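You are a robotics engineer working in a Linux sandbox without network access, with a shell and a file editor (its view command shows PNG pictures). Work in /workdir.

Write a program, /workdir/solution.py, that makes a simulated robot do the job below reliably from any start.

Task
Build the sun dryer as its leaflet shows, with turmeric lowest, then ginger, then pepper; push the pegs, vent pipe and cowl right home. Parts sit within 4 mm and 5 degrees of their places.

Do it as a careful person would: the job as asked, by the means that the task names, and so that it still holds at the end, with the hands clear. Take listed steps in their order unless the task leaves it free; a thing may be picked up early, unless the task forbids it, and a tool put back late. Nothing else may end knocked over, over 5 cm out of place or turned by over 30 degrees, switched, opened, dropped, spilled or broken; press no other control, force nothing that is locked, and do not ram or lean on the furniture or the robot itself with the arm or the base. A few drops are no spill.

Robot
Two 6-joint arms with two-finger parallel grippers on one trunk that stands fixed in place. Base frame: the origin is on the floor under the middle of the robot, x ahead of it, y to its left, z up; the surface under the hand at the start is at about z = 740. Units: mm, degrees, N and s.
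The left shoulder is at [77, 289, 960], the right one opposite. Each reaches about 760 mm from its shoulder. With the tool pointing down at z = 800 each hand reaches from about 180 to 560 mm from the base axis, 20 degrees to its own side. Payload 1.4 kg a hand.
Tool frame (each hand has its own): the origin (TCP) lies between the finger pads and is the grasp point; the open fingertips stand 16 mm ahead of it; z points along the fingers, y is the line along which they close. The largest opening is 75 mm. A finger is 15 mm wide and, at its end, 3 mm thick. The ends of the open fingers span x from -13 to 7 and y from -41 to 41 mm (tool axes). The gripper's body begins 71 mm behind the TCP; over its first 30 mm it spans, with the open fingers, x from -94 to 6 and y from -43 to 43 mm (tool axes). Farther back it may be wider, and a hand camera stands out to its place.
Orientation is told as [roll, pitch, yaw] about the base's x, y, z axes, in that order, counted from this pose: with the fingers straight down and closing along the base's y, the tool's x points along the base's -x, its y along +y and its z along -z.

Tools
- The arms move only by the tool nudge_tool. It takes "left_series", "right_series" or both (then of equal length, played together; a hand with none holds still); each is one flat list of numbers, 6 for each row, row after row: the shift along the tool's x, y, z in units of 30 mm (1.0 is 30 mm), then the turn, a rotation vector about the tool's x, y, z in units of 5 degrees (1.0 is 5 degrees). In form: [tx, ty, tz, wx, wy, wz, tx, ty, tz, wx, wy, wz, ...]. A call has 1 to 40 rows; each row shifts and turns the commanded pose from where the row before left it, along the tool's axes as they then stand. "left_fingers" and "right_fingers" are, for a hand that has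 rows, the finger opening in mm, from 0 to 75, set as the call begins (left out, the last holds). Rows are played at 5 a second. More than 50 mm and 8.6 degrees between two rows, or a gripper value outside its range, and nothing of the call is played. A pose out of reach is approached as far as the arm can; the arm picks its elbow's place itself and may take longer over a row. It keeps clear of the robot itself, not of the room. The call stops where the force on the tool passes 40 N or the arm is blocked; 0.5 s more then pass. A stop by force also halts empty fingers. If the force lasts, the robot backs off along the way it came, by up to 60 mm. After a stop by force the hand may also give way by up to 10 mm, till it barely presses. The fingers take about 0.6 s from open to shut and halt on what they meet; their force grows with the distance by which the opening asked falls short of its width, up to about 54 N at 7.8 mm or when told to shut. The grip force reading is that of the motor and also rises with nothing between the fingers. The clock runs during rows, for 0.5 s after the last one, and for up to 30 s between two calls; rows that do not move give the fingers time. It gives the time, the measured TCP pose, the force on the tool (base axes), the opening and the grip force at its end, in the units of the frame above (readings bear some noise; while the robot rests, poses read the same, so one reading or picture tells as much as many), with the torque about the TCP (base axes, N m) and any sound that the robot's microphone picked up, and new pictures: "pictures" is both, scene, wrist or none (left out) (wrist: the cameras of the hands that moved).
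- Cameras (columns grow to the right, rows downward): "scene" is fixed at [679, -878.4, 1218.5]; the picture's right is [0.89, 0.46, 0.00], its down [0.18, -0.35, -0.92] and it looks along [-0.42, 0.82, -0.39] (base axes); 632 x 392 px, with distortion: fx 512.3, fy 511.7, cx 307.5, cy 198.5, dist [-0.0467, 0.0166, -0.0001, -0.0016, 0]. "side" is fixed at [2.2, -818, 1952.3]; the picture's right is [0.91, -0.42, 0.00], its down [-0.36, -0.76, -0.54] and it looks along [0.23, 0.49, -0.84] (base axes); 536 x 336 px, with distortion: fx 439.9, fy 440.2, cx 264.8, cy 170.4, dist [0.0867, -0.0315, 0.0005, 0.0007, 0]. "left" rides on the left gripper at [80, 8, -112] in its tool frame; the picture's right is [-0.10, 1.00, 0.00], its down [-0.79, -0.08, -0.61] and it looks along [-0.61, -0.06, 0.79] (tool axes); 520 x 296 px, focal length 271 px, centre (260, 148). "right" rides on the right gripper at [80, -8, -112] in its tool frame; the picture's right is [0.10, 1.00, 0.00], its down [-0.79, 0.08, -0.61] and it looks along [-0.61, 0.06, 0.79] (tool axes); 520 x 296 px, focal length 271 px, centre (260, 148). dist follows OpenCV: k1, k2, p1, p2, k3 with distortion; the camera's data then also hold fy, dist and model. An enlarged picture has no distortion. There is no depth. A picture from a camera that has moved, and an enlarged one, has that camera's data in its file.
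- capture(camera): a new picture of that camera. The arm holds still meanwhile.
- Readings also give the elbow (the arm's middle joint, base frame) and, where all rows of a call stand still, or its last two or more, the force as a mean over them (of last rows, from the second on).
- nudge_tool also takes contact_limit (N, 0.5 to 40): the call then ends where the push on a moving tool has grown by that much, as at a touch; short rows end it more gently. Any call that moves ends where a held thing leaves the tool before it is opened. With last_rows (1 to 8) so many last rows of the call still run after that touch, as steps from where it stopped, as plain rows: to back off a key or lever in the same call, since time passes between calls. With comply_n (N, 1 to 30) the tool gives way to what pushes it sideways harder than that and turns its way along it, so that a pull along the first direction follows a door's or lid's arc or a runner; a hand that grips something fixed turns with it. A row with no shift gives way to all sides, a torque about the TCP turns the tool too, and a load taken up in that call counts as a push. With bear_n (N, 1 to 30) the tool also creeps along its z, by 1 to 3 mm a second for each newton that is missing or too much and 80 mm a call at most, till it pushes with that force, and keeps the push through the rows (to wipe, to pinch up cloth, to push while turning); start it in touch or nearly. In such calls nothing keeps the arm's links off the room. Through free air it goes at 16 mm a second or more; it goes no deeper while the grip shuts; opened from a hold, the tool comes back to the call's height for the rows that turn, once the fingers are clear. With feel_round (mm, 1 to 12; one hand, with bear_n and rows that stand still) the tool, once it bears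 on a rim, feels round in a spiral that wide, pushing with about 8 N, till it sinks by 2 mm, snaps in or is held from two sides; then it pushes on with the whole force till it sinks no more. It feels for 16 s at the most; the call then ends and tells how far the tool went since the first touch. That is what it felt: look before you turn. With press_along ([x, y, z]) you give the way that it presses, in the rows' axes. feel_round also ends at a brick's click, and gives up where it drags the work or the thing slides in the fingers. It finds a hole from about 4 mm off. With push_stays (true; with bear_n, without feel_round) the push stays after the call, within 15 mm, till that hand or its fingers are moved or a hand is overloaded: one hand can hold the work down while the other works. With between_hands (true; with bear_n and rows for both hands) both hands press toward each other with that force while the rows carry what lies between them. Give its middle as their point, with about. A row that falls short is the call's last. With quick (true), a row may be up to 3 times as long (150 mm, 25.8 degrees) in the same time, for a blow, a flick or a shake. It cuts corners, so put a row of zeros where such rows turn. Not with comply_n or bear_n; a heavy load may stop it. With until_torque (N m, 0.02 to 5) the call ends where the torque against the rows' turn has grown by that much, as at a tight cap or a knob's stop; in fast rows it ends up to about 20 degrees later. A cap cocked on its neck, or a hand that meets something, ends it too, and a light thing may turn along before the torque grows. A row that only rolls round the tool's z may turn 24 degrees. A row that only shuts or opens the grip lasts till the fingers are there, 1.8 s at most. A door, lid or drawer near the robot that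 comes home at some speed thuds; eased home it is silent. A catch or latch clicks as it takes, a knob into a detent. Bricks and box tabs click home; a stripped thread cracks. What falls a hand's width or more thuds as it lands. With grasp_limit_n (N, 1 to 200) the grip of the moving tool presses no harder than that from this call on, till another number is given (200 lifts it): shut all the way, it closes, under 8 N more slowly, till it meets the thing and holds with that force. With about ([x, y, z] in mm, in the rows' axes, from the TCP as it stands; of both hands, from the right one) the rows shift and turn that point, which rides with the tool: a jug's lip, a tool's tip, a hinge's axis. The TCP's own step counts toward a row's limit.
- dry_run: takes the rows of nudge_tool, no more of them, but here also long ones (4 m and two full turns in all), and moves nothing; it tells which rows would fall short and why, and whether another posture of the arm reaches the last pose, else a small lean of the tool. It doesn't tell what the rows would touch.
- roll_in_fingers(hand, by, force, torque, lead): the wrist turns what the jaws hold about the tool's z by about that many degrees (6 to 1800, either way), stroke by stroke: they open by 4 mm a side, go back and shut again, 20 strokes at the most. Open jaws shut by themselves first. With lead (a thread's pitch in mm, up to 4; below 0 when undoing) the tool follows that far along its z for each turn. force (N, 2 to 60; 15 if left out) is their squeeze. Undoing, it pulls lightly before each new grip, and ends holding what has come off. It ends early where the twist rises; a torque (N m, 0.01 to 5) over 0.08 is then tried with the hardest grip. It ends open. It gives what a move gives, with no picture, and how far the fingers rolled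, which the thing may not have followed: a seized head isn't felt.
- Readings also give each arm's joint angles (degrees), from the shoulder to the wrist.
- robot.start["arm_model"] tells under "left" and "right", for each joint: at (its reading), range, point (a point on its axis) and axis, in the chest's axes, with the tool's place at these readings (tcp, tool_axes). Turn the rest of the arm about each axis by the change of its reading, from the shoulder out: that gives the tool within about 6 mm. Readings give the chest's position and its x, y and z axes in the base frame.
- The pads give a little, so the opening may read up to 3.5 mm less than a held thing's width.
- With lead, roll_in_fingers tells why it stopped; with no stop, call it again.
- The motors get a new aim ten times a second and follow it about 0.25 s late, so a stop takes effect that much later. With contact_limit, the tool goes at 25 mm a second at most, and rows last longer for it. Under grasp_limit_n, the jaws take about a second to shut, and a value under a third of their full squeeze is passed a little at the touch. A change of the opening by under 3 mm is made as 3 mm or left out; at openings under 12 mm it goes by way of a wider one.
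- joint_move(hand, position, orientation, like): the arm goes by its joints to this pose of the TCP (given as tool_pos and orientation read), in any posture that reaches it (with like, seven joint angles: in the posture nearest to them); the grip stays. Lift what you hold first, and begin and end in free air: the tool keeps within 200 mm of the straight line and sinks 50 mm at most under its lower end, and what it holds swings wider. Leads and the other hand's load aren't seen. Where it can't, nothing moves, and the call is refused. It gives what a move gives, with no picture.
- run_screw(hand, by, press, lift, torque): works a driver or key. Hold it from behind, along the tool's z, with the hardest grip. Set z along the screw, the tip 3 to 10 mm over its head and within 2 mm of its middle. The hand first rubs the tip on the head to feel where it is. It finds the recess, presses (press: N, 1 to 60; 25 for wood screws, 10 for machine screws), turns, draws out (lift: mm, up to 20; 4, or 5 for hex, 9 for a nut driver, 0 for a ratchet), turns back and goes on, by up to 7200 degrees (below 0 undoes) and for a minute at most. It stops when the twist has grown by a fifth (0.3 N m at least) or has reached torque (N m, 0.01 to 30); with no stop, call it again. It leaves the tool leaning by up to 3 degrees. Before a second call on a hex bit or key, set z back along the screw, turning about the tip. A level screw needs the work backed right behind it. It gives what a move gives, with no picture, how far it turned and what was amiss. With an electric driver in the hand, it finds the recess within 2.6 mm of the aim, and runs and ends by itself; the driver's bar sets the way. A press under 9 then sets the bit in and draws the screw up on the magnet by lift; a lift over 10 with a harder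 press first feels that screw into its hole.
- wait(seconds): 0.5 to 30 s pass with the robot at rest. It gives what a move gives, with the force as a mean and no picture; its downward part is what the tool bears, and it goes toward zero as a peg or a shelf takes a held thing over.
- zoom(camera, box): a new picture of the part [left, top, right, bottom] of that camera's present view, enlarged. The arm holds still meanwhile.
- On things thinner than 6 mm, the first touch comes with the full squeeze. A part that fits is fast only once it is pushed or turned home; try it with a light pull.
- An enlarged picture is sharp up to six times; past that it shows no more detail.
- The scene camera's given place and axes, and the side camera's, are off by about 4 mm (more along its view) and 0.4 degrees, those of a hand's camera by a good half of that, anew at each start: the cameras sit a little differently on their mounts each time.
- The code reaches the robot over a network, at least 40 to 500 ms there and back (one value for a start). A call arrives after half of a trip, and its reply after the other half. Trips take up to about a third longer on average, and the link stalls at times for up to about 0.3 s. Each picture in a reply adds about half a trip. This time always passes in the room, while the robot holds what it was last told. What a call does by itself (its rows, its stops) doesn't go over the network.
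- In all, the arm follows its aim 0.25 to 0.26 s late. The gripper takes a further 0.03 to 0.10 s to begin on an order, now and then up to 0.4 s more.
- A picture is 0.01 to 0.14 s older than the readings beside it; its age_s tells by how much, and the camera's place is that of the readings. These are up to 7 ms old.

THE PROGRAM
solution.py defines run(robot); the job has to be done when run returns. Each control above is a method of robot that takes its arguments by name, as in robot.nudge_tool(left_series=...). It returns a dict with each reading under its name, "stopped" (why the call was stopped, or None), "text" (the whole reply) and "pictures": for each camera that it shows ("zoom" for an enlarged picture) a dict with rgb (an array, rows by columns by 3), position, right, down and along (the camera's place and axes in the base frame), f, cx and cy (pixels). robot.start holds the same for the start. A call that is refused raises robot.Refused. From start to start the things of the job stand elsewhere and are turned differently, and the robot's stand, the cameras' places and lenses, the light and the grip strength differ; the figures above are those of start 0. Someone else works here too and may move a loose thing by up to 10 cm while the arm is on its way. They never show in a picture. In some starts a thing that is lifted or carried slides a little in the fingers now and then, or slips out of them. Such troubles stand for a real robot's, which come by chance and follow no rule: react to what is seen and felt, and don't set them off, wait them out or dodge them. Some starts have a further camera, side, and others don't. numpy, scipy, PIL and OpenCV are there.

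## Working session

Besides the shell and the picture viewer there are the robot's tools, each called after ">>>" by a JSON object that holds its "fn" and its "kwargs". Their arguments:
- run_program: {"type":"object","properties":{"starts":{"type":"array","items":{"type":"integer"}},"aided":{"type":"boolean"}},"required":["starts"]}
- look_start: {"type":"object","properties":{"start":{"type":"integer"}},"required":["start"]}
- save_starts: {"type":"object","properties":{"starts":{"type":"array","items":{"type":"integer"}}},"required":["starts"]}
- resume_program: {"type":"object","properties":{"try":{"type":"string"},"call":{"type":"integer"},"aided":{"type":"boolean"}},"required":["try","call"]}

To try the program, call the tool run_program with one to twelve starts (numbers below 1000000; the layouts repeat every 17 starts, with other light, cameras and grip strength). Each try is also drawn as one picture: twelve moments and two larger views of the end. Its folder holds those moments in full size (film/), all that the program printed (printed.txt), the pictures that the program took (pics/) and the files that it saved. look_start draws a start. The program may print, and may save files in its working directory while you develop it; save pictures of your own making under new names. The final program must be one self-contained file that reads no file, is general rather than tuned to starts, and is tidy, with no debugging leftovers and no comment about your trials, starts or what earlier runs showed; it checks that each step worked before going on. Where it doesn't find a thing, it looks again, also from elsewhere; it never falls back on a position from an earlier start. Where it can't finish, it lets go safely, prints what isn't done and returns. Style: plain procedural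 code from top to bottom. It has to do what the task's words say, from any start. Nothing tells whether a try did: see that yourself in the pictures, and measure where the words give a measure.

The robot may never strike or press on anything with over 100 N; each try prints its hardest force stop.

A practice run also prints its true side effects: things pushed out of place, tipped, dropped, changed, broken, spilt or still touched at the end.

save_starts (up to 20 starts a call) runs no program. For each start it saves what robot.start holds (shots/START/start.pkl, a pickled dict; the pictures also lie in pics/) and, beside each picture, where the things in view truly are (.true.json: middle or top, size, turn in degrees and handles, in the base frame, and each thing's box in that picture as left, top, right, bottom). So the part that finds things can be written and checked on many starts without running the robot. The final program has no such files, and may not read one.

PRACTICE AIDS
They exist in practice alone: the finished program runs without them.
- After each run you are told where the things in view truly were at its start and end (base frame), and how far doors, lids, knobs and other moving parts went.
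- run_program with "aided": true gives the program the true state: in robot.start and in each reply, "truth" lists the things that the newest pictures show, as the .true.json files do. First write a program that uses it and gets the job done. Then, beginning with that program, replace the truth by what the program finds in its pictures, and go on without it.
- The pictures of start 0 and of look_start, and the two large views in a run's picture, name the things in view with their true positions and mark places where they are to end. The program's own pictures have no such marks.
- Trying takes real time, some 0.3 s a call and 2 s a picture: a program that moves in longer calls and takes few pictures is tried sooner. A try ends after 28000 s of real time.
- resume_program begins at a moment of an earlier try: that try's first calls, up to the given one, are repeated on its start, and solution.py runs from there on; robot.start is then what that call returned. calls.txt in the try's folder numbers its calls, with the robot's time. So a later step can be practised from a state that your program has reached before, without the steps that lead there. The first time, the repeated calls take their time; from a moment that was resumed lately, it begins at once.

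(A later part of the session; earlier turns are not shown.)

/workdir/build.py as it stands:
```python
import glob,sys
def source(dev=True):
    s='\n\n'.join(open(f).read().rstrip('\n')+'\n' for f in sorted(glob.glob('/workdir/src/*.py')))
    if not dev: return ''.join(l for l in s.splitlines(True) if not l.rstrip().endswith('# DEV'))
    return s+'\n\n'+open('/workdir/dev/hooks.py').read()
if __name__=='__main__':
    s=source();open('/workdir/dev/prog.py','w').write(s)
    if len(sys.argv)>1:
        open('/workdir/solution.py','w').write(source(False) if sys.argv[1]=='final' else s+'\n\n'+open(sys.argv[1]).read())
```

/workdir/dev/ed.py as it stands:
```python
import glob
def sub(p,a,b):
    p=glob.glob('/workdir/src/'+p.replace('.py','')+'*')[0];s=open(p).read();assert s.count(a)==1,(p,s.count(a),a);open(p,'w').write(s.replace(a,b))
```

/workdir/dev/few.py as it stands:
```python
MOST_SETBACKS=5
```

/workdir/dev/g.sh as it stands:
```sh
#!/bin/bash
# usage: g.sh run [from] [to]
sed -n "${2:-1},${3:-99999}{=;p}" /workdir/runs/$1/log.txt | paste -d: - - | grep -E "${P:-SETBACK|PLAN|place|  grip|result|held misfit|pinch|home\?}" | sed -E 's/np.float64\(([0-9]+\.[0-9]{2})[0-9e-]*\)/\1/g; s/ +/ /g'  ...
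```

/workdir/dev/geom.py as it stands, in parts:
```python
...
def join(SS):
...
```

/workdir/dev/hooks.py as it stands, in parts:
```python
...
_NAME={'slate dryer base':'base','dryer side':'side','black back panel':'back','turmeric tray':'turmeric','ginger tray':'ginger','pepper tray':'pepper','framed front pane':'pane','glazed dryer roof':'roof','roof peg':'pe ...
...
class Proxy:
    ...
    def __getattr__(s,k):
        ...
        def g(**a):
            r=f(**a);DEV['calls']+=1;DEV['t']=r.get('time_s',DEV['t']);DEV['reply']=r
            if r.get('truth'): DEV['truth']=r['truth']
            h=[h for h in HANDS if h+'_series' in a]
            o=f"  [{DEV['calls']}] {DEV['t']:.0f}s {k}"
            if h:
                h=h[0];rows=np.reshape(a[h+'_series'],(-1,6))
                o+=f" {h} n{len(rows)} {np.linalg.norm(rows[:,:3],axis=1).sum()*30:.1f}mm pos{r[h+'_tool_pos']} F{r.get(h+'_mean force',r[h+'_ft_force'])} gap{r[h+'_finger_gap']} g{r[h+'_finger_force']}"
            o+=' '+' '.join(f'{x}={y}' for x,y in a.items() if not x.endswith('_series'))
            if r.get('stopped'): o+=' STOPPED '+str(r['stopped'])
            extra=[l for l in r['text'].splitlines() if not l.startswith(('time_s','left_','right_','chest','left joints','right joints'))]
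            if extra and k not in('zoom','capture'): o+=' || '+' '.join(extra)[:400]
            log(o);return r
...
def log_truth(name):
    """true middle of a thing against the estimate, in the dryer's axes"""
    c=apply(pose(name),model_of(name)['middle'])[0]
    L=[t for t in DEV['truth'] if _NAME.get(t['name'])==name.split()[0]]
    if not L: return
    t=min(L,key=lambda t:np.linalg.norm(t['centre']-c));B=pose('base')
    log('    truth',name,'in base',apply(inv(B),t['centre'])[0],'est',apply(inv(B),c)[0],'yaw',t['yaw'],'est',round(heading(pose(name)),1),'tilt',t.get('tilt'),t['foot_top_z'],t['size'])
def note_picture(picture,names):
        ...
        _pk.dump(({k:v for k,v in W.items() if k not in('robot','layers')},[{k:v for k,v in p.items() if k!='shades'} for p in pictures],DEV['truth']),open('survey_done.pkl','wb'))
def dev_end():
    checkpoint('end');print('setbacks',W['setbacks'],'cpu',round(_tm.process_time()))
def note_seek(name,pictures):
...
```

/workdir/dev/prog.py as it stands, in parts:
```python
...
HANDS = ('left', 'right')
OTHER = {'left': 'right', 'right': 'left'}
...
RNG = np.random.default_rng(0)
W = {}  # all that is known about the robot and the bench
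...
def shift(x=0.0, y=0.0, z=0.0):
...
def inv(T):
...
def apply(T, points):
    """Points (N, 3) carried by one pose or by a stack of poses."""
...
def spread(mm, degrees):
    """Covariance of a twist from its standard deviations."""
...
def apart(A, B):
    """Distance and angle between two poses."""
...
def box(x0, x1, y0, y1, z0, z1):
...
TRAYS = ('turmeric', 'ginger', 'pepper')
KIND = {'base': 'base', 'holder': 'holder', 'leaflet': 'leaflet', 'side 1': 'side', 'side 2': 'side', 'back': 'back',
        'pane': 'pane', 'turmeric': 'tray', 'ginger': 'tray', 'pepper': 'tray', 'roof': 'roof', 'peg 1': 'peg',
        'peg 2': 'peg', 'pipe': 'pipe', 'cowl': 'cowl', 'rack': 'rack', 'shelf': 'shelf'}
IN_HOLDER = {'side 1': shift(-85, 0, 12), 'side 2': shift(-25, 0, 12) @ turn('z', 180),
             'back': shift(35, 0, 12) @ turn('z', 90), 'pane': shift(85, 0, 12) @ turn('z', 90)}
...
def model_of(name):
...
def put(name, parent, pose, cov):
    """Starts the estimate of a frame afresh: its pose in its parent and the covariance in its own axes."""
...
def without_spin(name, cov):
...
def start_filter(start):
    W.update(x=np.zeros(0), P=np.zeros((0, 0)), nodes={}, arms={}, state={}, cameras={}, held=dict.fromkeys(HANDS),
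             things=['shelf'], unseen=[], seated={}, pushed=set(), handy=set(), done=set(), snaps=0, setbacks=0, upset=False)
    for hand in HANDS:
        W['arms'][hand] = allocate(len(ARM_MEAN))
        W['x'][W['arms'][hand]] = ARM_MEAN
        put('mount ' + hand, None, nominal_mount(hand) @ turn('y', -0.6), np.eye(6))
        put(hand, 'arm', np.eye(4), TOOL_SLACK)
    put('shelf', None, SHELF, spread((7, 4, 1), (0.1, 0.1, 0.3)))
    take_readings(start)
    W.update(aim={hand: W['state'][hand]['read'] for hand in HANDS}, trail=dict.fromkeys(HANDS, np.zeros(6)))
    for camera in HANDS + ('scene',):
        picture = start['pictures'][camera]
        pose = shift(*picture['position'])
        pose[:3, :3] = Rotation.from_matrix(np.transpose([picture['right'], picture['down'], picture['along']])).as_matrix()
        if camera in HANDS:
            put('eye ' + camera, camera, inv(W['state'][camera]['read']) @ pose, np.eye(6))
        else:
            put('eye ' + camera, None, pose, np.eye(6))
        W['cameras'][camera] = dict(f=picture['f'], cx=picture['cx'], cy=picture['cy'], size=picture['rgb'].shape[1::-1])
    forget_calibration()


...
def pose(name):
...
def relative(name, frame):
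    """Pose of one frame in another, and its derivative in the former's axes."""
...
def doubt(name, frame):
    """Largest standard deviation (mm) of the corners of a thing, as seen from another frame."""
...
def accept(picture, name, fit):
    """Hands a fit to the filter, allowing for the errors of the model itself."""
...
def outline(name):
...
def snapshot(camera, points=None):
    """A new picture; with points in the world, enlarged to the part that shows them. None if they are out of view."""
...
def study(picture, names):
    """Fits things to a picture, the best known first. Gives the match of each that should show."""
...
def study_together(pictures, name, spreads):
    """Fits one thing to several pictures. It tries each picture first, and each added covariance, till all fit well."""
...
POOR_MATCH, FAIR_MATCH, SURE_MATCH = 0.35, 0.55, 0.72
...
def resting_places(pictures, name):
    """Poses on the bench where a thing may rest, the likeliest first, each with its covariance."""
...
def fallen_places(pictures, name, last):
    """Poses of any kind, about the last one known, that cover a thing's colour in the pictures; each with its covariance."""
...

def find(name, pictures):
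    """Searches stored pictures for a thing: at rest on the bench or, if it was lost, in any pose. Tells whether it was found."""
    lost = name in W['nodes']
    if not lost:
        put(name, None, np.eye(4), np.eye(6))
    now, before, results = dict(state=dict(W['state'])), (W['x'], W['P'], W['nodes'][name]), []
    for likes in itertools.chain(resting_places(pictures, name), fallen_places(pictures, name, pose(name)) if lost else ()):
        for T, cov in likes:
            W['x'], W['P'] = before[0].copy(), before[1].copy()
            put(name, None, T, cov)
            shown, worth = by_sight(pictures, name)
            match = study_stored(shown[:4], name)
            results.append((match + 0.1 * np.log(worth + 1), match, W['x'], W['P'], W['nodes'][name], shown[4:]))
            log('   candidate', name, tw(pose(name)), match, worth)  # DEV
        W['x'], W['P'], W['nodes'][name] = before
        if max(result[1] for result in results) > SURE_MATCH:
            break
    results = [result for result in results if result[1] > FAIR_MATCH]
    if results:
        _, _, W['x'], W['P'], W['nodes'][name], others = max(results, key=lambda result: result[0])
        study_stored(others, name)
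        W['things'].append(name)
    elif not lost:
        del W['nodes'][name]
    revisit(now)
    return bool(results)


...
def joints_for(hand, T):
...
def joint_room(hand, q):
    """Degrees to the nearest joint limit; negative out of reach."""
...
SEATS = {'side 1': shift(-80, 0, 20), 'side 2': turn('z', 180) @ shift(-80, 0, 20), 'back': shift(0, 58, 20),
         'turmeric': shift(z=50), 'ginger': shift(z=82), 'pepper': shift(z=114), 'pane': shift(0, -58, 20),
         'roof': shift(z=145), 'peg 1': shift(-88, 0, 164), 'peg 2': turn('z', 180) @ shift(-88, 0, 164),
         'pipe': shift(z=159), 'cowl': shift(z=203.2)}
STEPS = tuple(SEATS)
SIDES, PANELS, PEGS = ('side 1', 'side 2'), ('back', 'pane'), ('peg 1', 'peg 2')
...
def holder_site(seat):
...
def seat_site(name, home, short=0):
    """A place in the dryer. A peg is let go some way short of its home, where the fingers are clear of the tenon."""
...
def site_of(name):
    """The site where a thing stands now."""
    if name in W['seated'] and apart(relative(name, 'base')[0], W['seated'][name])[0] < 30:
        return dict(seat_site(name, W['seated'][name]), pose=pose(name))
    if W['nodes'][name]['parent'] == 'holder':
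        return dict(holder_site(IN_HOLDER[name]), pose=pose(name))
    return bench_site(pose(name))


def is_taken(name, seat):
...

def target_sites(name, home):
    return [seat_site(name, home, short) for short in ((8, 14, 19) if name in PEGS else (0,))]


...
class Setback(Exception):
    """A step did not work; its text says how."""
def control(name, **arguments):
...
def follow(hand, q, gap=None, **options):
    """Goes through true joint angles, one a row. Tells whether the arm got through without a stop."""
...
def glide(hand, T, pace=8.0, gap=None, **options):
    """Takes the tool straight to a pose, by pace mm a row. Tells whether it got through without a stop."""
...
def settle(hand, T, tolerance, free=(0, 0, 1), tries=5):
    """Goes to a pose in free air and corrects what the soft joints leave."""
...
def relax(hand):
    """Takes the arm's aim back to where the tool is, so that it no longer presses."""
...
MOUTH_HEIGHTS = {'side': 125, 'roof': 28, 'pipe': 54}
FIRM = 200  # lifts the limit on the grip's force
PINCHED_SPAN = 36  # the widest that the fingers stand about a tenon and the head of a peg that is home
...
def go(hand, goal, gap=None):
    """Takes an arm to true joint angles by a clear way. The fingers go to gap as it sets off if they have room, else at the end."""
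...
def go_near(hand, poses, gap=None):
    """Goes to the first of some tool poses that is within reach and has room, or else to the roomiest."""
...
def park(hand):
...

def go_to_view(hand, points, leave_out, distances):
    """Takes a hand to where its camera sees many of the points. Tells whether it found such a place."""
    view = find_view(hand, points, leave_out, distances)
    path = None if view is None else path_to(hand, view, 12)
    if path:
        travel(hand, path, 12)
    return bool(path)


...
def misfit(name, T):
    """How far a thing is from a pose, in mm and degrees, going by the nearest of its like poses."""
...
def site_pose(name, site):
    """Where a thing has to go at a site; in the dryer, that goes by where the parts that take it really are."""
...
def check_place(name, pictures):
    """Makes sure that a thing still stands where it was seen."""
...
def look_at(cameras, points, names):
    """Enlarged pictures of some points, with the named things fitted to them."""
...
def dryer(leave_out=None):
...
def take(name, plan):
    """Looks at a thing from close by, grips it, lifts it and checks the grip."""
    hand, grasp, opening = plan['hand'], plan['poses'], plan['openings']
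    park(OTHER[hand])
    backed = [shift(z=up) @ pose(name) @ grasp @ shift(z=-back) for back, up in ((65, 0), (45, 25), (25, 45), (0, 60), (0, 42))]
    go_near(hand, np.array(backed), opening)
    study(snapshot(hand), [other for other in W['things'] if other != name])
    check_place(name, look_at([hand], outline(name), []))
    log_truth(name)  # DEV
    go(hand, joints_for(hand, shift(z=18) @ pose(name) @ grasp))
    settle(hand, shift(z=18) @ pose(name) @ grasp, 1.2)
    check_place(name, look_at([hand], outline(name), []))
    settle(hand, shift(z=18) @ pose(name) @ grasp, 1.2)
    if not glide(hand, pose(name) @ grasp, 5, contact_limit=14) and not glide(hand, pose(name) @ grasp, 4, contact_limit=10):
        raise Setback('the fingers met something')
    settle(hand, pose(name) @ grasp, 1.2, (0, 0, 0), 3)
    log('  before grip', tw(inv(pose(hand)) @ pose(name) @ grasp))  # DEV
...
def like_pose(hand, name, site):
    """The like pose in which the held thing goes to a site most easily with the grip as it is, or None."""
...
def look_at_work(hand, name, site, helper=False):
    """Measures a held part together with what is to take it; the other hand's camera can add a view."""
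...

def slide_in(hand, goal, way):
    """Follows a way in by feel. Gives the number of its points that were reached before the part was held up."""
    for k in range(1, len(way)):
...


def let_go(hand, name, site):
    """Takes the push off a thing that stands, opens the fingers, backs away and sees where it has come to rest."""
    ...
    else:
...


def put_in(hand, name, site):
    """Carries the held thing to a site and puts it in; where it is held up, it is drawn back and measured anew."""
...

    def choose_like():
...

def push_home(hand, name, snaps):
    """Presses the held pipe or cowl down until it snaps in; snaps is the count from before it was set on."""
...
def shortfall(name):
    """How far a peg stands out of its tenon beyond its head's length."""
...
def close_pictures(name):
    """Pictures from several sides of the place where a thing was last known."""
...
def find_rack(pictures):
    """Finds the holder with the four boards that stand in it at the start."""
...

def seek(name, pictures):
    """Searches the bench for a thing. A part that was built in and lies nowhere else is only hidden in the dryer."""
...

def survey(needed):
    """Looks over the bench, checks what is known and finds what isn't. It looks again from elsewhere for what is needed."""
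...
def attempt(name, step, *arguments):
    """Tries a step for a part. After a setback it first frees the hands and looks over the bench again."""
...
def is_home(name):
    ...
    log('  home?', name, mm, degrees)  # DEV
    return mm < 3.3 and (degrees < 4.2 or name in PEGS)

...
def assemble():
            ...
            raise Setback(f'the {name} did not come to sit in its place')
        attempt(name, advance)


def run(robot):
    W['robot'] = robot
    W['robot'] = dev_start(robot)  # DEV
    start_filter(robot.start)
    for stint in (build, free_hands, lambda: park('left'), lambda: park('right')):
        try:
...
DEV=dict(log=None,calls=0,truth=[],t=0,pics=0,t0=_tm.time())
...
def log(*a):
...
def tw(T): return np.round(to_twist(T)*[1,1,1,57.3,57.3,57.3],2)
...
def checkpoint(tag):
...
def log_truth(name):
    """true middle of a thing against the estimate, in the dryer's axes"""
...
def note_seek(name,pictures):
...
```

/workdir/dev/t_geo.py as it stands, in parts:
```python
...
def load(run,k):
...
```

```bash
cd /workdir; P='.' C=190 dev/g.sh 039_start137 1405 1460 | grep -v -E 'snap|zoom|capture' ; P='PLAN' dev/g.sh 039_start137 | sed -n 4,9p; P='.' C=190 dev/g.sh 039_start140 1030 1072 | grep -v -E 'snap|zoom|capture'
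```

```text
1405: at [-103.3 39.24 2.91] lag -0.88 [ 0.74 0.87 0.35 0.09 -0.03 0.11]
1406: [393] 630s nudge_tool left n1 4.5mm pos[347.0, -14.3, 885.2] F[-3.7, 2.0, -1.0] gap5.9 g53.9 contact_limit=16
1407: at [-99.09 37.64 2.91] lag -0.10 [ 1.09 0.1 -0.14 0.11 0.06 -0.07]
1408: [394] 632s nudge_tool left n4 14.2mm pos[358.6, -21.1, 886.2] F[-2.8, 2.1, -0.8] gap5.9 g53.6 contact_limit=16
1409: at [-86.01 32.67 2.92] lag 0.42 [-1.04 -0.42 0.05 -0.02 0.06 -0.18]
1410: [395] 635s nudge_tool left n12 47.7mm pos[404.4, -36.8, 885.0] F[-3.7, 2.1, -1.1] gap5.9 g53.6 contact_limit=16
1411: at [-42.07 15.98 2.96] lag -0.70 [ 0.66 0.7 0.85 -0.06 0.16 -0.21]
1412: [396] 638s nudge_tool left n12 44.7mm pos[445.7, -51.4, 887.6] F[-5.3, 3.1, -1.5] gap5.9 g53.9 contact_limit=16
1413: at [-0. 0. 3.] lag 0.88 [ 0.39 -0.87 -1.53 0.01 -0.23 -0.15]
1414: [397] 639s nudge_tool left n2 6.4mm pos[445.9, -56.1, 883.5] F[1.1, -0.7, -0.6] gap5.9 g53.7 contact_limit=16
1415: at [0. 0. 0.] lag 0.06 [-0.54 2.03 0.18 -0.07 -0.03 0.29]
1416: [398] 640s nudge_tool left n2 3.4mm pos[445.3, -55.8, 883.6] F[5.9, -4.2, 4.3] gap5.9 g53.7 contact_limit=12
1421: fit left f425 base m0.98 n30 w0.9 d0.5mm 0.0deg
1422: fit scene f3054 ginger m0.58 n176 w1.2 d0.4mm 0.1deg
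1423: fit scene f3054 side 2 m0.85 n94 w1.3 d0.2mm 0.2deg
1424: fit scene f3054 side 1 m0.81 n140 w1.6 d0.2mm 0.1deg
1425: fit scene f3054 turmeric m0.78 n125 w1.1 d0.1mm 0.3deg
1426: fit scene f3054 back m0.99 n116 w1.1 d0.2mm 0.1deg
1427: fit left f425 side 1 m0.85 n208 w3.3 d1.0mm 0.3deg
1428: fit left f425 side 2 m0.89 n26 w0.8 d0.2mm 0.1deg
1429: fit left f425 back m0.92 n153 w1.2 d0.1mm 0.2deg
1430: fit scene f3054 pepper m0.92 n203 w6.2 d0.3mm 0.2deg
1431: fit left f425 pepper m0.92 n141 w1.0 d0.1mm 0.1deg
1432: grip pepper [0.92 0.92] slid [-0.47 0.1 -0.31 0.28 0.16 0.02]
1433: doubt 0.52 helper False
1434: held misfit 1.55 0.68
1435: lead [ 0.2 -2.88 2.67 0.44 0.06 -0.37]
1436: [401] 642s nudge_tool left n2 3.9mm pos[447.9, -55.5, 885.4] F[-6.8, 5.4, -2.2] gap5.9 g54.2 
1437: [402] 644s nudge_tool left n3 0.0mm pos[447.6, -55.0, 885.1] F[1.22, -0.83, 0.33] gap15.1 g0.0 left_fingers=14.6
1438: [403] 645s nudge_tool left n3 16.5mm pos[447.1, -54.9, 903.1] F[-4.3, 3.3, -0.3] gap15.1 g0.0 
1439: [404] 647s nudge_tool left n5 36.2mm pos[411.1, -43.4, 902.1] F[4.7, -3.9, -0.2] gap15.1 g0.1 
1440: [405] 648s nudge_tool left n5 33.2mm pos[380.8, -33.0, 901.0] F[4.0, -3.1, 1.0] gap15.1 g0.1 
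1444: fit left f480 side 1 m0.68 n18 w2.6 d0.6mm 0.0deg
1445: fit left f480 base m0.94 n99 w0.7 d0.6mm 0.1deg
1446: fit left f480 side 2 m0.89 n114 w0.7 d0.4mm 0.1deg
1447: fit left f480 ginger m0.79 n117 w1.1 d0.2mm 0.3deg
1448: fit left f480 back m0.96 n86 w1.0 d0.3mm 0.1deg
1449: fit left f480 turmeric m0.82 n55 w1.0 d0.3mm 0.2deg
1451: fit scene f3054 side 1 m0.80 n153 w1.0 d0.3mm 0.0deg
1452: fit scene f3054 side 2 m0.86 n87 w0.8 d0.1mm 0.1deg
1453: fit scene f3054 ginger m0.72 n188 w1.0 d0.4mm 0.1deg
1454: fit scene f3054 turmeric m0.87 n113 w0.8 d0.1mm 0.1deg
1455: fit scene f3054 back m0.97 n159 w0.8 d0.1mm 0.0deg
1456: fit left f480 pepper m0.92 n277 w3.5 d2.4mm 0.6deg
1457: fit scene f3054 pepper m0.93 n252 w1.1 d0.4mm 0.2deg
1458: result pepper [0.92 0.93] (3.01, 0.36)
1459: truth pepper in base [ 1.52 -9.85 122.95] est [ -1.22 -2.83 123.26] yaw -111.00 est -110.90 tilt 0 [854.0, 872.0] [141.0, 98.0, 18.0]
1460: home? pepper 3.10 0.16
559:PLAN side 2 right 6.44 base [ 0. 3.86 126.6 104.1 104.1 -37.89]
674:PLAN back right 9.68 base [ -4.01 0. 102.46 0. 138.01 -0. ]
805:PLAN turmeric right 15.07 base [ 36. -45.7 26. -180.01 0. 0. ]
964:PLAN ginger left 17.28 base [ -4.88 -45.7 24.96 0. 156.01 0. ]
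1118:PLAN pepper left 20.81 base [ -6. -45.7 24.39 0. 150.01 0. ]
1321:PLAN pepper left 20.91 base [-16.88 -45.7 24.96 0. 156.01 0. ]
1030: [282] 409s nudge_tool left n1 3.8mm pos[279.2, -92.5, 816.1] F[-3.6, 3.7, -0.8] gap5.9 g53.0 contact_limit=16
1031: at [-108.7 14.01 2.93] lag -0.26 [ 0.57 0.25 0.61 0.14 -0.08 0.11]
1032: [283] 410s nudge_tool left n1 4.3mm pos[282.9, -92.4, 817.1] F[-2.2, 3.2, -0.8] gap5.9 g53.0 contact_limit=16
1033: at [-105.13 13.55 2.93] lag -0.39 [ 0.82 0.38 -0.42 0.23 0.32 -0.19]
1034: [284] 411s nudge_tool left n4 12.8mm pos[295.8, -95.9, 817.0] F[-3.7, 4.0, -0.5] gap5.9 g52.9 contact_limit=16
1035: at [-91.25 11.76 2.94] lag 0.07 [-0.65 -0.07 0.25 0.07 -0.1 0. ]
1036: [285] 414s nudge_tool left n12 46.1mm pos[341.9, -102.1, 816.7] F[-3.4, 4.1, -0.6] gap5.9 g53.2 contact_limit=16
1037: at [-44.63 5.75 2.97] lag -0.19 [-0.4 0.19 0.66 -0.17 0.04 0.02]
1038: [286] 417s nudge_tool left n12 44.0mm pos[385.5, -107.6, 817.3] F[-3.4, 4.8, -1.7] gap5.9 g53.0 contact_limit=16
1039: at [-0. -0. 3.] lag 0.06 [-0.15 -0.06 0.15 0.15 -0.19 0.14]
1040: [287] 418s nudge_tool left n1 4.2mm pos[384.8, -108.9, 814.3] F[-0.2, 0.0, 1.2] gap5.9 g52.8 contact_limit=16
1041: at [0. 0. 0.] lag -0.08 [ 0.16 1. 0.04 -0.17 -0.1 0.09]
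1042: [288] 419s nudge_tool left n1 1.9mm pos[384.4, -110.3, 814.1] F[1.3, -0.1, 3.0] gap5.9 g53.0 contact_limit=12
1047: fit scene f2812 base m0.94 n109 w1.2 d0.7mm 0.1deg
1048: fit scene f2812 side 2 m0.77 n182 w1.6 d0.3mm 0.1deg
1049: fit scene f2812 side 1 m0.85 n49 w1.1 d0.1mm 0.1deg
1050: fit scene f2812 back m0.93 n72 w3.4 d1.1mm 1.2deg
1051: grip turmeric [] slid [-0.5 0.06 -0.12 0.13 0.12 -0.11]
1052: doubt 3.50 helper False
1053: held misfit 1.38 0.29
1054: lead [ 2.08 -1.18 0.16 -0.49 0.49 -0.32]
1055: [291] 421s nudge_tool left n3 0.0mm pos[384.1, -109.8, 813.8] F[3.14, -3.24, 3.04] gap15.2 g0.1 left_fingers=14.6
1056: [292] 422s nudge_tool left n3 21.4mm pos[383.5, -108.5, 830.3] F[0.8, -0.7, -0.9] gap15.2 g0.1 
1057: [293] 424s nudge_tool left n5 33.7mm pos[350.0, -105.0, 831.4] F[3.8, -5.2, -0.5] gap15.2 g0.0 
1058: [294] 426s nudge_tool left n5 34.9mm pos[314.6, -100.4, 830.4] F[2.4, -4.2, -0.7] gap15.2 g0.1 
1062: fit left f456 base m0.97 n97 w1.0 d0.6mm 0.1deg
1063: fit left f456 side 2 m0.88 n60 w0.9 d0.9mm 0.2deg
1064: fit left f456 side 1 m0.79 n47 w5.0 d0.6mm 0.3deg
1066: fit scene f2812 base m0.94 n109 w0.9 d0.4mm 0.1deg
1067: fit scene f2812 side 2 m0.73 n181 w1.0 d0.2mm 0.0deg
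1068: fit scene f2812 side 1 m0.83 n85 w0.8 d0.1mm 0.0deg
1069: fit scene f2812 back m0.95 n74 w1.2 d0.3mm 0.2deg
1070: fit left f456 turmeric m0.85 n161 w2.9 d1.7mm 0.6deg
1071: result turmeric [0.85] (2.36, 0.62)
1072: truth turmeric in base [ 1.64 -4.48 58.33] est [-0.58 -2.15 59.52] yaw 83.00 est -97.20 tilt 0 [790.0, 808.0] [141.0, 98.0, 18.0]
```

```bash
cd /workdir; cat > /tmp/e1.py <<'EOF'
import sys;sys.path.insert(0,'/workdir/dev')
from ed import sub
sub('45_looking','''    """Fits things to a picture, the best known first. Gives the match of each that should show."""
    matches = {}
''','''    """Fits things to a picture, the best known first. Gives the fits of those that should show."""
    fits = []
''')
sub('45_looking','''            matches[name] = fit['match']
''','''            fits.append(fit)
''')
sub('45_looking','''                accept(picture, name, fit)
    return matches
''','''                accept(picture, name, fit)
    return fits
''')
sub('45_looking','''    """Fits one thing to several pictures. It tries each picture first, and each added covariance, till all fit well."""
''','''    """Fits one thing to several pictures and gives the matches.

    It tries each picture first, and each added covariance, till all fit well. A later covariance has to fit clearly better."""
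''')
sub('45_looking','''        matches = [m for picture in pictures[first:] + pictures[:first] for m in study(picture, [name]).values()]
        results.append((np.sum(matches) - 0.06 * k, matches, W['x'], W['P']))
''','''        fits = [fit for picture in pictures[first:] + pictures[:first] for fit in study(picture, [name])]
        matches = [fit['match'] for fit in fits]
        results.append((sum((fit['match'] - 0.45) * np.sqrt(fit['worth']) for fit in fits) - 1.8 * k, matches, W['x'], W['P']))
''')
sub('50_finding',"matches += study(picture, [name]).values()","matches += [fit['match'] for fit in study(picture, [name])]")
sub('80_skills',"matches += [match for picture in pictures for match in study(picture, fixed[1:]).values()]","matches += [fit['match'] for picture in pictures for fit in study(picture, fixed[1:])]")
sub('70_motion','''    if joint_room(hand, q).min() < -3:
        raise Setback('a pose is out of reach')
    return follow(hand, q, gap, **options)
''','''    return joint_room(hand, q).min() > -3 and follow(hand, q, gap, **options)
''')
sub('70_motion',"Tells whether it got through without a stop.\"\"\"\n    slack","Tells whether that was in reach and met no stop.\"\"\"\n    slack")
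EOF
python3 /tmp/e1.py; grep -n "study(" src/*.py | cut -c1-170
```

```text
src/45_looking.py:30:def study(picture, names):
src/45_looking.py:52:        fits = [fit for picture in pictures[first:] + pictures[:first] for fit in study(picture, [name])]
src/50_finding.py:126:        matches += [fit['match'] for fit in study(picture, [name])]
src/80_skills.py:131:        study(picture, names)
src/80_skills.py:145:    study(snapshot(hand), [other for other in W['things'] if other != name])
src/80_skills.py:190:        matches += [fit['match'] for picture in pictures for fit in study(picture, fixed[1:])]
src/90_job.py:34:            study(pictures[-1], W['things'])
```

```bash
cd /workdir; cat > /tmp/e2.py <<'EOF'
import sys,re;sys.path.insert(0,'/workdir/dev')
from ed import sub
p='/workdir/src/80_skills.py';s=open(p).read()
a=s.index('def slide_in(');b=s.index('def let_go(')
s=s[:a]+'''def tool_goal(hand, site, offset):
    """The tool's pose that holds its part at an offset from a site."""
    name = W['held'][hand]
    return shift(*offset) @ site_pose(name, site) @ site['like'] @ inv(relative(name, hand)[0])


def slide(hand, T, way):
    """Takes the tool by feel through offsets from a pose. Tells whether it got to the last without being held up."""
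    for last, offset in zip(way, way[1:]):
        goal, direction = shift(*offset) @ T, (offset - last) / np.linalg.norm(offset - last)
        for _ in range(2):
            glide(hand, goal, 4, contact_limit=16)
            lag = (goal - pose(hand))[:3, 3] @ direction
            log('  at', offset, 'lag', lag, tw(inv(goal) @ pose(hand)))  # DEV
            if lag < 2.6:
                break
        else:
            return False
    return True


def draw_out(hand, T, site):
    """Takes a part back out the way it came; T is the tool's pose at the way's end. Tells whether it came free."""
    relax(hand)
    here = (pose(hand) - T)[:3, 3]
    return slide(hand, T, [here] + [offset for offset in site['loaded'][::-1] if np.linalg.norm(offset) > np.linalg.norm(here) + 4])


def comes_to_rest(hand, name, site):
    """Brings a part that has passed its way in to rest. Tells whether it is then seen to be in its place."""
    if KIND[name] not in LET_GO_ABOVE:
        glide(hand, tool_goal(hand, site, (0, 0, -1.5)), 2, contact_limit=12)
    look_at_work(hand, name, site)
    if name in TRAYS:
        settle(hand, tool_goal(hand, site, (0, 0, LET_GO_ABOVE['tray'])), 0.9)
    mm, degrees = misfit(name, site_pose(name, site))
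    log('  held misfit', mm, degrees)  # DEV
    if name in PEGS:
        return mm < 6 and degrees < 25
    return mm < (3.2 if site['frame'] else 6) and degrees < 6


'''+s[b:]
a=s.index('def put_in(');b=s.index('def push_home(')
s=s[:a]+'''def choose_like(hand, name, site):
    site['like'] = like_pose(hand, name, site)
    if site['like'] is None:
        raise Setback(f'with this grip, the place for the {name} is out of reach')


def put_in(hand, name, site):
    """Carries the held thing to a site and puts it in; where it is held up, it is drawn back and measured anew."""
    look, mouth, *inside = site['loaded']
    steps = int(np.linalg.norm(inside[0] - mouth) / 4.5) + 2 if inside else 1
    way = np.vstack([np.linspace(mouth, (inside + [mouth])[0], steps)] + inside[1:] + [(0, 0, LET_GO_ABOVE.get(KIND[name], 0))])
    inward = (way[1] - way[0]) / np.linalg.norm(way[1] - way[0])
    choose_like(hand, name, site)
    go_near(hand, np.array([tool_goal(hand, site, look + (0, 0, rise)) for rise in (25, 12, 0)]))
    look_at_work(hand, name, site)
    for tried in range(4):
        choose_like(hand, name, site)
        go(hand, joints_for(hand, tool_goal(hand, site, look)))
        settle(hand, tool_goal(hand, site, look), 1.2)
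        seen = look_at_work(hand, name, site, tried > 0)
        if site['frame'] and not tried and (not seen or doubt(name, site['frame']) > 0.8):
            look_at_work(hand, name, site, True)
        log_truth(name)  # DEV
        checkpoint('hover ' + name)  # DEV
        end = tool_goal(hand, site, np.cross(inward, RNG.normal(0, 0.5 * max(tried - 1, 0), 3)))
        settle(hand, shift(*look) @ end, 1.5)
        settle(hand, shift(*mouth) @ end, 0.7, inward)
        snaps = W['snaps']
        try:
            rests = slide(hand, end, way) and comes_to_rest(hand, name, site)
        except Setback:
            draw_out(hand, end, site)
            raise
        if rests and name in ('pipe', 'cowl') and 'home' in site:
            push_home(hand, name, snaps)
        if rests or not draw_out(hand, end, site):
            return let_go(hand, name, site)
    raise Setback(f'the {name} would not go in')


'''+s[b:]
open(p,'w').write(s)
sub('80_skills',"FIRM = 200 ","LET_GO_ABOVE = {'peg': 0.5, 'tray': 0.8}  # mm; other parts are pressed lightly onto their seats\nFIRM = 200 ")
sub('80_skills','''    check_place(name, look_at([hand], outline(name), []))
    log_truth''','''    check_place(name, look_at([hand, 'scene'], outline(name), []))
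    log_truth''')
sub('80_skills','''def go_to_view(''','''def park_both():
    for hand in HANDS:
        park(hand)


def go_to_view(''')
s=open(p).read()
s+='''

def inspect_peg(name):
    """Looks at a peg anew from close by. One that stands out again is no longer done."""
    points = apply(pose(name), box(-40, 40, -25, 25, -10, 20))
    hand = HANDS[int(points[:, 1].mean() < 0)]
    park(OTHER[hand])
    cameras = [hand] * go_to_view(hand, np.vstack([outline(name), points]), [name], (170, 280)) + ['scene']
    pictures = look_at(cameras, points, dryer(name))
    matches = study_together(pictures, name, [spread((1, 0.2, 0.2), 0.5), spread((8, 0.5, 0.5), 1)])
    log('  inspected', name, np.round(matches, 2), shortfall(name))  # DEV
    log_truth(name)  # DEV
    if max(matches, default=1) < FAIR_MATCH or shortfall(name) > 2.5:
        W['pushed'].discard(name)
        W['done'].discard(name)
'''
open(p,'w').write(s)

sub('65_sites',"    if name in W['seated'] and apart(relative(name, 'base')[0], W['seated'][name])[0] < 30:\n","    if name in W['seated']:\n")
sub('65_sites','''def target_sites(''','''def slots_for(name):
    """The sites in the dryer and in the holder where a part may be standing."""
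    homes = [SEATS[panel] for panel in PANELS] if name in PANELS else [W['homes'][name]]
    shorts = range(0, 25, 6) if name in PEGS else (0,)
    sites = [seat_site(name, home, short) for home in homes if not is_taken(name, home) for short in shorts]
    return sites + ([holder_site(IN_HOLDER[name])] if name in IN_HOLDER else [])


def target_sites(''')
sub('50_finding','''def find(name, pictures):
    """Searches stored pictures for a thing: at rest on the bench or, if it was lost, in any pose. Tells whether it was found."""
''','''def find(name, pictures, guesses=()):
    """Searches stored pictures for a thing: at guessed poses, at rest on the bench or, if it was lost, in any pose.

    Tells whether it was found."""
''')
sub('50_finding','''    for likes in itertools.chain(resting_places(pictures, name), fallen_places(pictures, name, pose(name)) if lost else ()):
''','''    places = resting_places(pictures, name)
    places[0] += [(T, without_spin(name, spread(1.5, 1.2))) for T in guesses]
    for likes in itertools.chain(places, fallen_places(pictures, name, pose(name)) if lost else ()):
''')
p='/workdir/src/90_job.py';s=open(p).read()
a=s.index('def seek(');b=s.index('def survey(')
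s=s[:a]+'''def seek_again(name, pictures):
    """Searches for a part that was lost. One that was built in and lies nowhere else is only hidden in the dryer."""
    slots = [site for site in slots_for(name) if apart(site['pose'], pose(name))[0] < 200]
    pictures = close_pictures(name) + pictures
    note_seek(name, pictures)  # DEV
    found = find(name, pictures, [site['pose'] for site in slots])
    slots = [site for site in slots if found and np.less(misfit(name, site['pose']), (5, 15 if name in PEGS else 6)).all()]
    if not found and name in W['done']:
        W['things'].append(name)
        return
    W['seated'].pop(name, None)
    for site in slots[:1]:
        put(name, site['frame'], inv(pose(site['frame'])) @ pose(name), without_spin(name, spread(0.8, 0.8)))
        if 'home' in site:
            W['seated'][name] = site['home']
    if name not in W['seated']:
        W['done'].discard(name)
        W['pushed'].discard(name)


def seek(name, pictures):
    if name in W['homes']:
        seek_again(name, pictures)
    elif name == 'holder' and name not in W['nodes']:
        find_rack(pictures)
    elif name not in IN_HOLDER or 'holder' in W['nodes']:
        find(name, pictures)


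'''+s[b:]
open(p,'w').write(s)
sub('30_filter',"seated={}, pushed","homes={}, seated={}, pushed")
sub('90_job','''    for hand in HANDS:
        park(hand)
    pictures = [snapshot('scene')]''','''    park_both()
    pictures = [snapshot('scene')]''')
sub('90_job',"(build, free_hands, lambda: park('left'), lambda: park('right'))","(build, free_hands, park_both)")
sub('90_job',"return mm < 3.3 and","return mm < (2.8 if name in TRAYS else 3.3) and")
sub('90_job','''        attempt(name, advance)
''','''        attempt(name, advance)
        if name in (PEGS[-1], STEPS[-1]) and name in W['done']:
            for peg in PEGS:
                attempt(peg, inspect_peg)
''')
EOF
python3 /tmp/e2.py; python3 build.py; python3 -m pyflakes dev/prog.py 2>&1 | head
```

```text
python3.13: No module named pyflakes
```

```bash
cd /workdir; ls runs/039_start137 | grep -v '^ck_'; cat runs/039_start137/printed.txt; ls runs/039_start137/film | head -30; python3 - <<'EOF'
import pickle
d=pickle.load(open('/workdir/runs/039_start137/survey_done.pkl','rb'))
print(d[2][:2])
EOF
```

```text
calls.txt
film
film.png
log.txt
pics
printed.txt
seek_0366_pepper.pkl
snap
solution.py
survey_done.pkl
The dryer is built.
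setbacks 1 cpu 56
00_0s.png
01_34s.png
02_71s.png
03_132s.png
04_198s.png
05_273s.png
06_383s.png
07_506s.png
08_697s.png
09_817s.png
10_954s.png
11_1069s.png
[{'name': 'slate dryer base', 'centre': [485.0, -80.0, 760.0], 'size': [240.0, 170.0, 40.0], 'yaw': 69.0, 'tilt': 0, 'foot_top_z': [740.0, 780.0]}, {'name': 'dryer side', 'centre': [511.0, -10.0, 840.0], 'size': [26.0, 140.0, 160.0], 'yaw': -110.0, 'tilt': 0, 'foot_top_z': [760.0, 920.0]}]
```

```bash
cd /workdir; cat > /tmp/e3.py <<'EOF'
p='/workdir/dev/hooks.py';s=open(p).read()
s=s.replace("            if r.get('truth'): DEV['truth']=r['truth']\n","            if r.get('truth'): DEV['truth']=r['truth'];keep_truth()\n")
s=s.replace('''def dev_end():
    checkpoint('end');''','''def keep_truth():
    for t in DEV['truth']:
        if _NAME.get(t['name'])=='base': DEV['tbase']=np.array(t['centre'])-(0,0,20)
    if 'tbase' not in DEV or not W.get('homes'): return
    R=pose('base')[:3,:3]
    for t in DEV['truth']:
        n=_NAME.get(t['name']);c=(t['centre']-DEV['tbase'])@R
        names=[m for m in STEPS if m.split()[0]==n]
        if names:
            m=min(names,key=lambda m:np.linalg.norm(apply(pose(m),model_of(m)['middle'])[0]-t['centre']))
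            DEV.setdefault('off',{})[m]=(c-apply(W['homes'][m],model_of(m)['middle'])[0],t['tilt'])
def dev_end():
    if DEV['truth']:
        control('capture',camera='scene');o=DEV.get('off',{})
        log('VERDICT',' '.join(f"{m}:{np.linalg.norm(o[m][0]):.1f}" for m in STEPS if m in o));log('OFFS',{m:np.round(v[0],1).tolist() for m,v in o.items()})
    checkpoint('end');''')
s=s.replace("'in base',apply(inv(B),t['centre'])[0],","'in base',(t['centre']-DEV.get('tbase',B[:3,3]))@B[:3,:3],")
open(p,'w').write(s)
EOF
python3 /tmp/e3.py; python3 build.py dev/few.py; cat > dev/sum.sh <<'EOF'
#!/bin/bash
# usage: sum.sh runprefix
for d in /workdir/runs/$1_*; do echo "== $(basename $d) L$(( ${d##*start} % 17 )): $(tr '\n' '|' < $d/printed.txt | cut -c1-200)"; grep -E 'SETBACK|VERDICT' $d/log.txt -n | cut -c1-170; done
EOF
chmod +x dev/sum.sh
```

```text
(no output)
```

>>> {"fn": "run_program", "kwargs": {"starts": [129,138], "aided": true}}

```text
start 129: the program ran to its end; ended at 951 s after 692 calls; force stops 0; side effects: none; picture: runs/040_start129/film.png
truly, at the start (base frame, mm): slate dryer base middle [467.0, -3.0, 760.0], turned 24.0 degrees; dryer side middle [571.0, -191.0, 832.0], turned -80.0 degrees; dryer side middle [579.0, -240.0, 832.0], turned 100.0 degrees; black back panel middle [591.0, -304.0, 814.0], turned 10.0 degrees; turmeric tray middle [289.0, 273.0, 749.0], turned 171.0 degrees; ginger tray middle [453.0, 269.0, 749.0], turned -91.0 degrees; pepper tray middle [521.0, 457.0, 749.0], turned 135.0 degrees; framed front pane middle [599.0, -353.0, 814.0], turned 10.0 degrees; glazed dryer roof middle [300.0, -329.0, 754.0], turned 94.0 degrees; roof peg middle [332.0, 165.0, 747.0], turned 99.0 degrees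; roof peg middle [260.0, 59.0, 747.0], turned -168.0 degrees; black vent pipe middle [576.0, 185.0, 754.0], turned -75.0 degrees; vent cowl middle [568.0, 308.0, 754.0], turned 57.0 degrees; panel holder middle [585.0, -270.0, 756.0], turned -80.0 degrees
truly, at the end (base frame, mm): slate dryer base middle [467.0, -3.0, 760.0], turned 24.0 degrees; dryer side middle [536.0, 27.0, 840.0], turned -157.0 degrees; dryer side middle [398.0, -33.0, 840.0], turned 24.0 degrees; black back panel middle [491.0, -56.0, 822.0], turned 23.0 degrees; turmeric tray middle [467.0, -4.0, 799.0], turned -157.0 degrees; ginger tray middle [467.0, -3.0, 831.0], turned 24.0 degrees; pepper tray middle [467.0, -3.0, 863.0], turned -156.0 degrees; framed front pane middle [444.0, 51.0, 822.0], turned 24.0 degrees; glazed dryer roof middle [468.0, -3.0, 899.0], turned -157.0 degrees; roof peg middle [391.0, -36.0, 904.0], turned 24.0 degrees; roof peg middle [544.0, 30.0, 904.0], turned -157.0 degrees; black vent pipe middle [468.0, -3.0, 926.0], turned 83.0 degrees; vent cowl middle [468.0, -3.0, 958.0], turned 36.0 degrees; red handwheel middle [310.0, 625.0, 748.0], turned -90.0 degrees; press spindle middle [495.0, 645.0, 785.0], turned -90.0 degrees; press beam middle [400.0, 695.0, 750.0], turned -90.0 degrees
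The dryer is built.
setbacks 0 cpu 49

start 138: the program ran to its end; ended at 865 s after 616 calls; force stops 0; side effects: none; picture: runs/040_start138/film.png
truly, at the start (base frame, mm): slate dryer base middle [447.0, 26.0, 760.0], turned -93.0 degrees; dryer side middle [508.0, -221.0, 832.0], turned -97.0 degrees; dryer side middle [502.0, -270.0, 832.0], turned 83.0 degrees; black back panel middle [494.0, -335.0, 814.0], turned -7.0 degrees; turmeric tray middle [254.0, 191.0, 749.0], turned -92.0 degrees; ginger tray middle [404.0, 273.0, 749.0], turned -66.0 degrees; pepper tray middle [488.0, 483.0, 749.0], turned 107.0 degrees; framed front pane middle [487.0, -385.0, 814.0], turned -7.0 degrees; glazed dryer roof middle [302.0, -246.0, 754.0], turned -87.0 degrees; roof peg middle [309.0, 57.0, 747.0], turned -73.0 degrees; roof peg middle [313.0, -101.0, 747.0], turned 173.0 degrees; black vent pipe middle [541.0, 249.0, 754.0], turned 5.0 degrees; vent cowl middle [571.0, 352.0, 754.0], turned -89.0 degrees; panel holder middle [498.0, -300.0, 756.0], turned -97.0 degrees
truly, at the end (base frame, mm): slate dryer base middle [447.0, 26.0, 760.0], turned -93.0 degrees; dryer side middle [451.0, 101.0, 840.0], turned -93.0 degrees; dryer side middle [444.0, -49.0, 840.0], turned 88.0 degrees; black back panel middle [505.0, 24.0, 822.0], turned 87.0 degrees; turmeric tray middle [448.0, 27.0, 799.0], turned 88.0 degrees; ginger tray middle [448.0, 27.0, 831.0], turned -93.0 degrees; pepper tray middle [448.0, 27.0, 863.0], turned 88.0 degrees; framed front pane middle [390.0, 28.0, 822.0], turned 87.0 degrees; glazed dryer roof middle [448.0, 26.0, 899.0], turned -92.0 degrees; roof peg middle [451.0, 110.0, 904.0], turned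 -92.0 degrees; roof peg middle [444.0, -57.0, 904.0], turned 88.0 degrees; black vent pipe middle [448.0, 26.0, 926.0], turned -153.0 degrees; vent cowl middle [448.0, 26.0, 958.0], turned -121.0 degrees; red handwheel middle [310.0, 625.0, 748.0], turned -90.0 degrees; press spindle middle [495.0, 645.0, 785.0], turned -90.0 degrees; press beam middle [400.0, 695.0, 750.0], turned -90.0 degrees
The dryer is built.
setbacks 0 cpu 46
```

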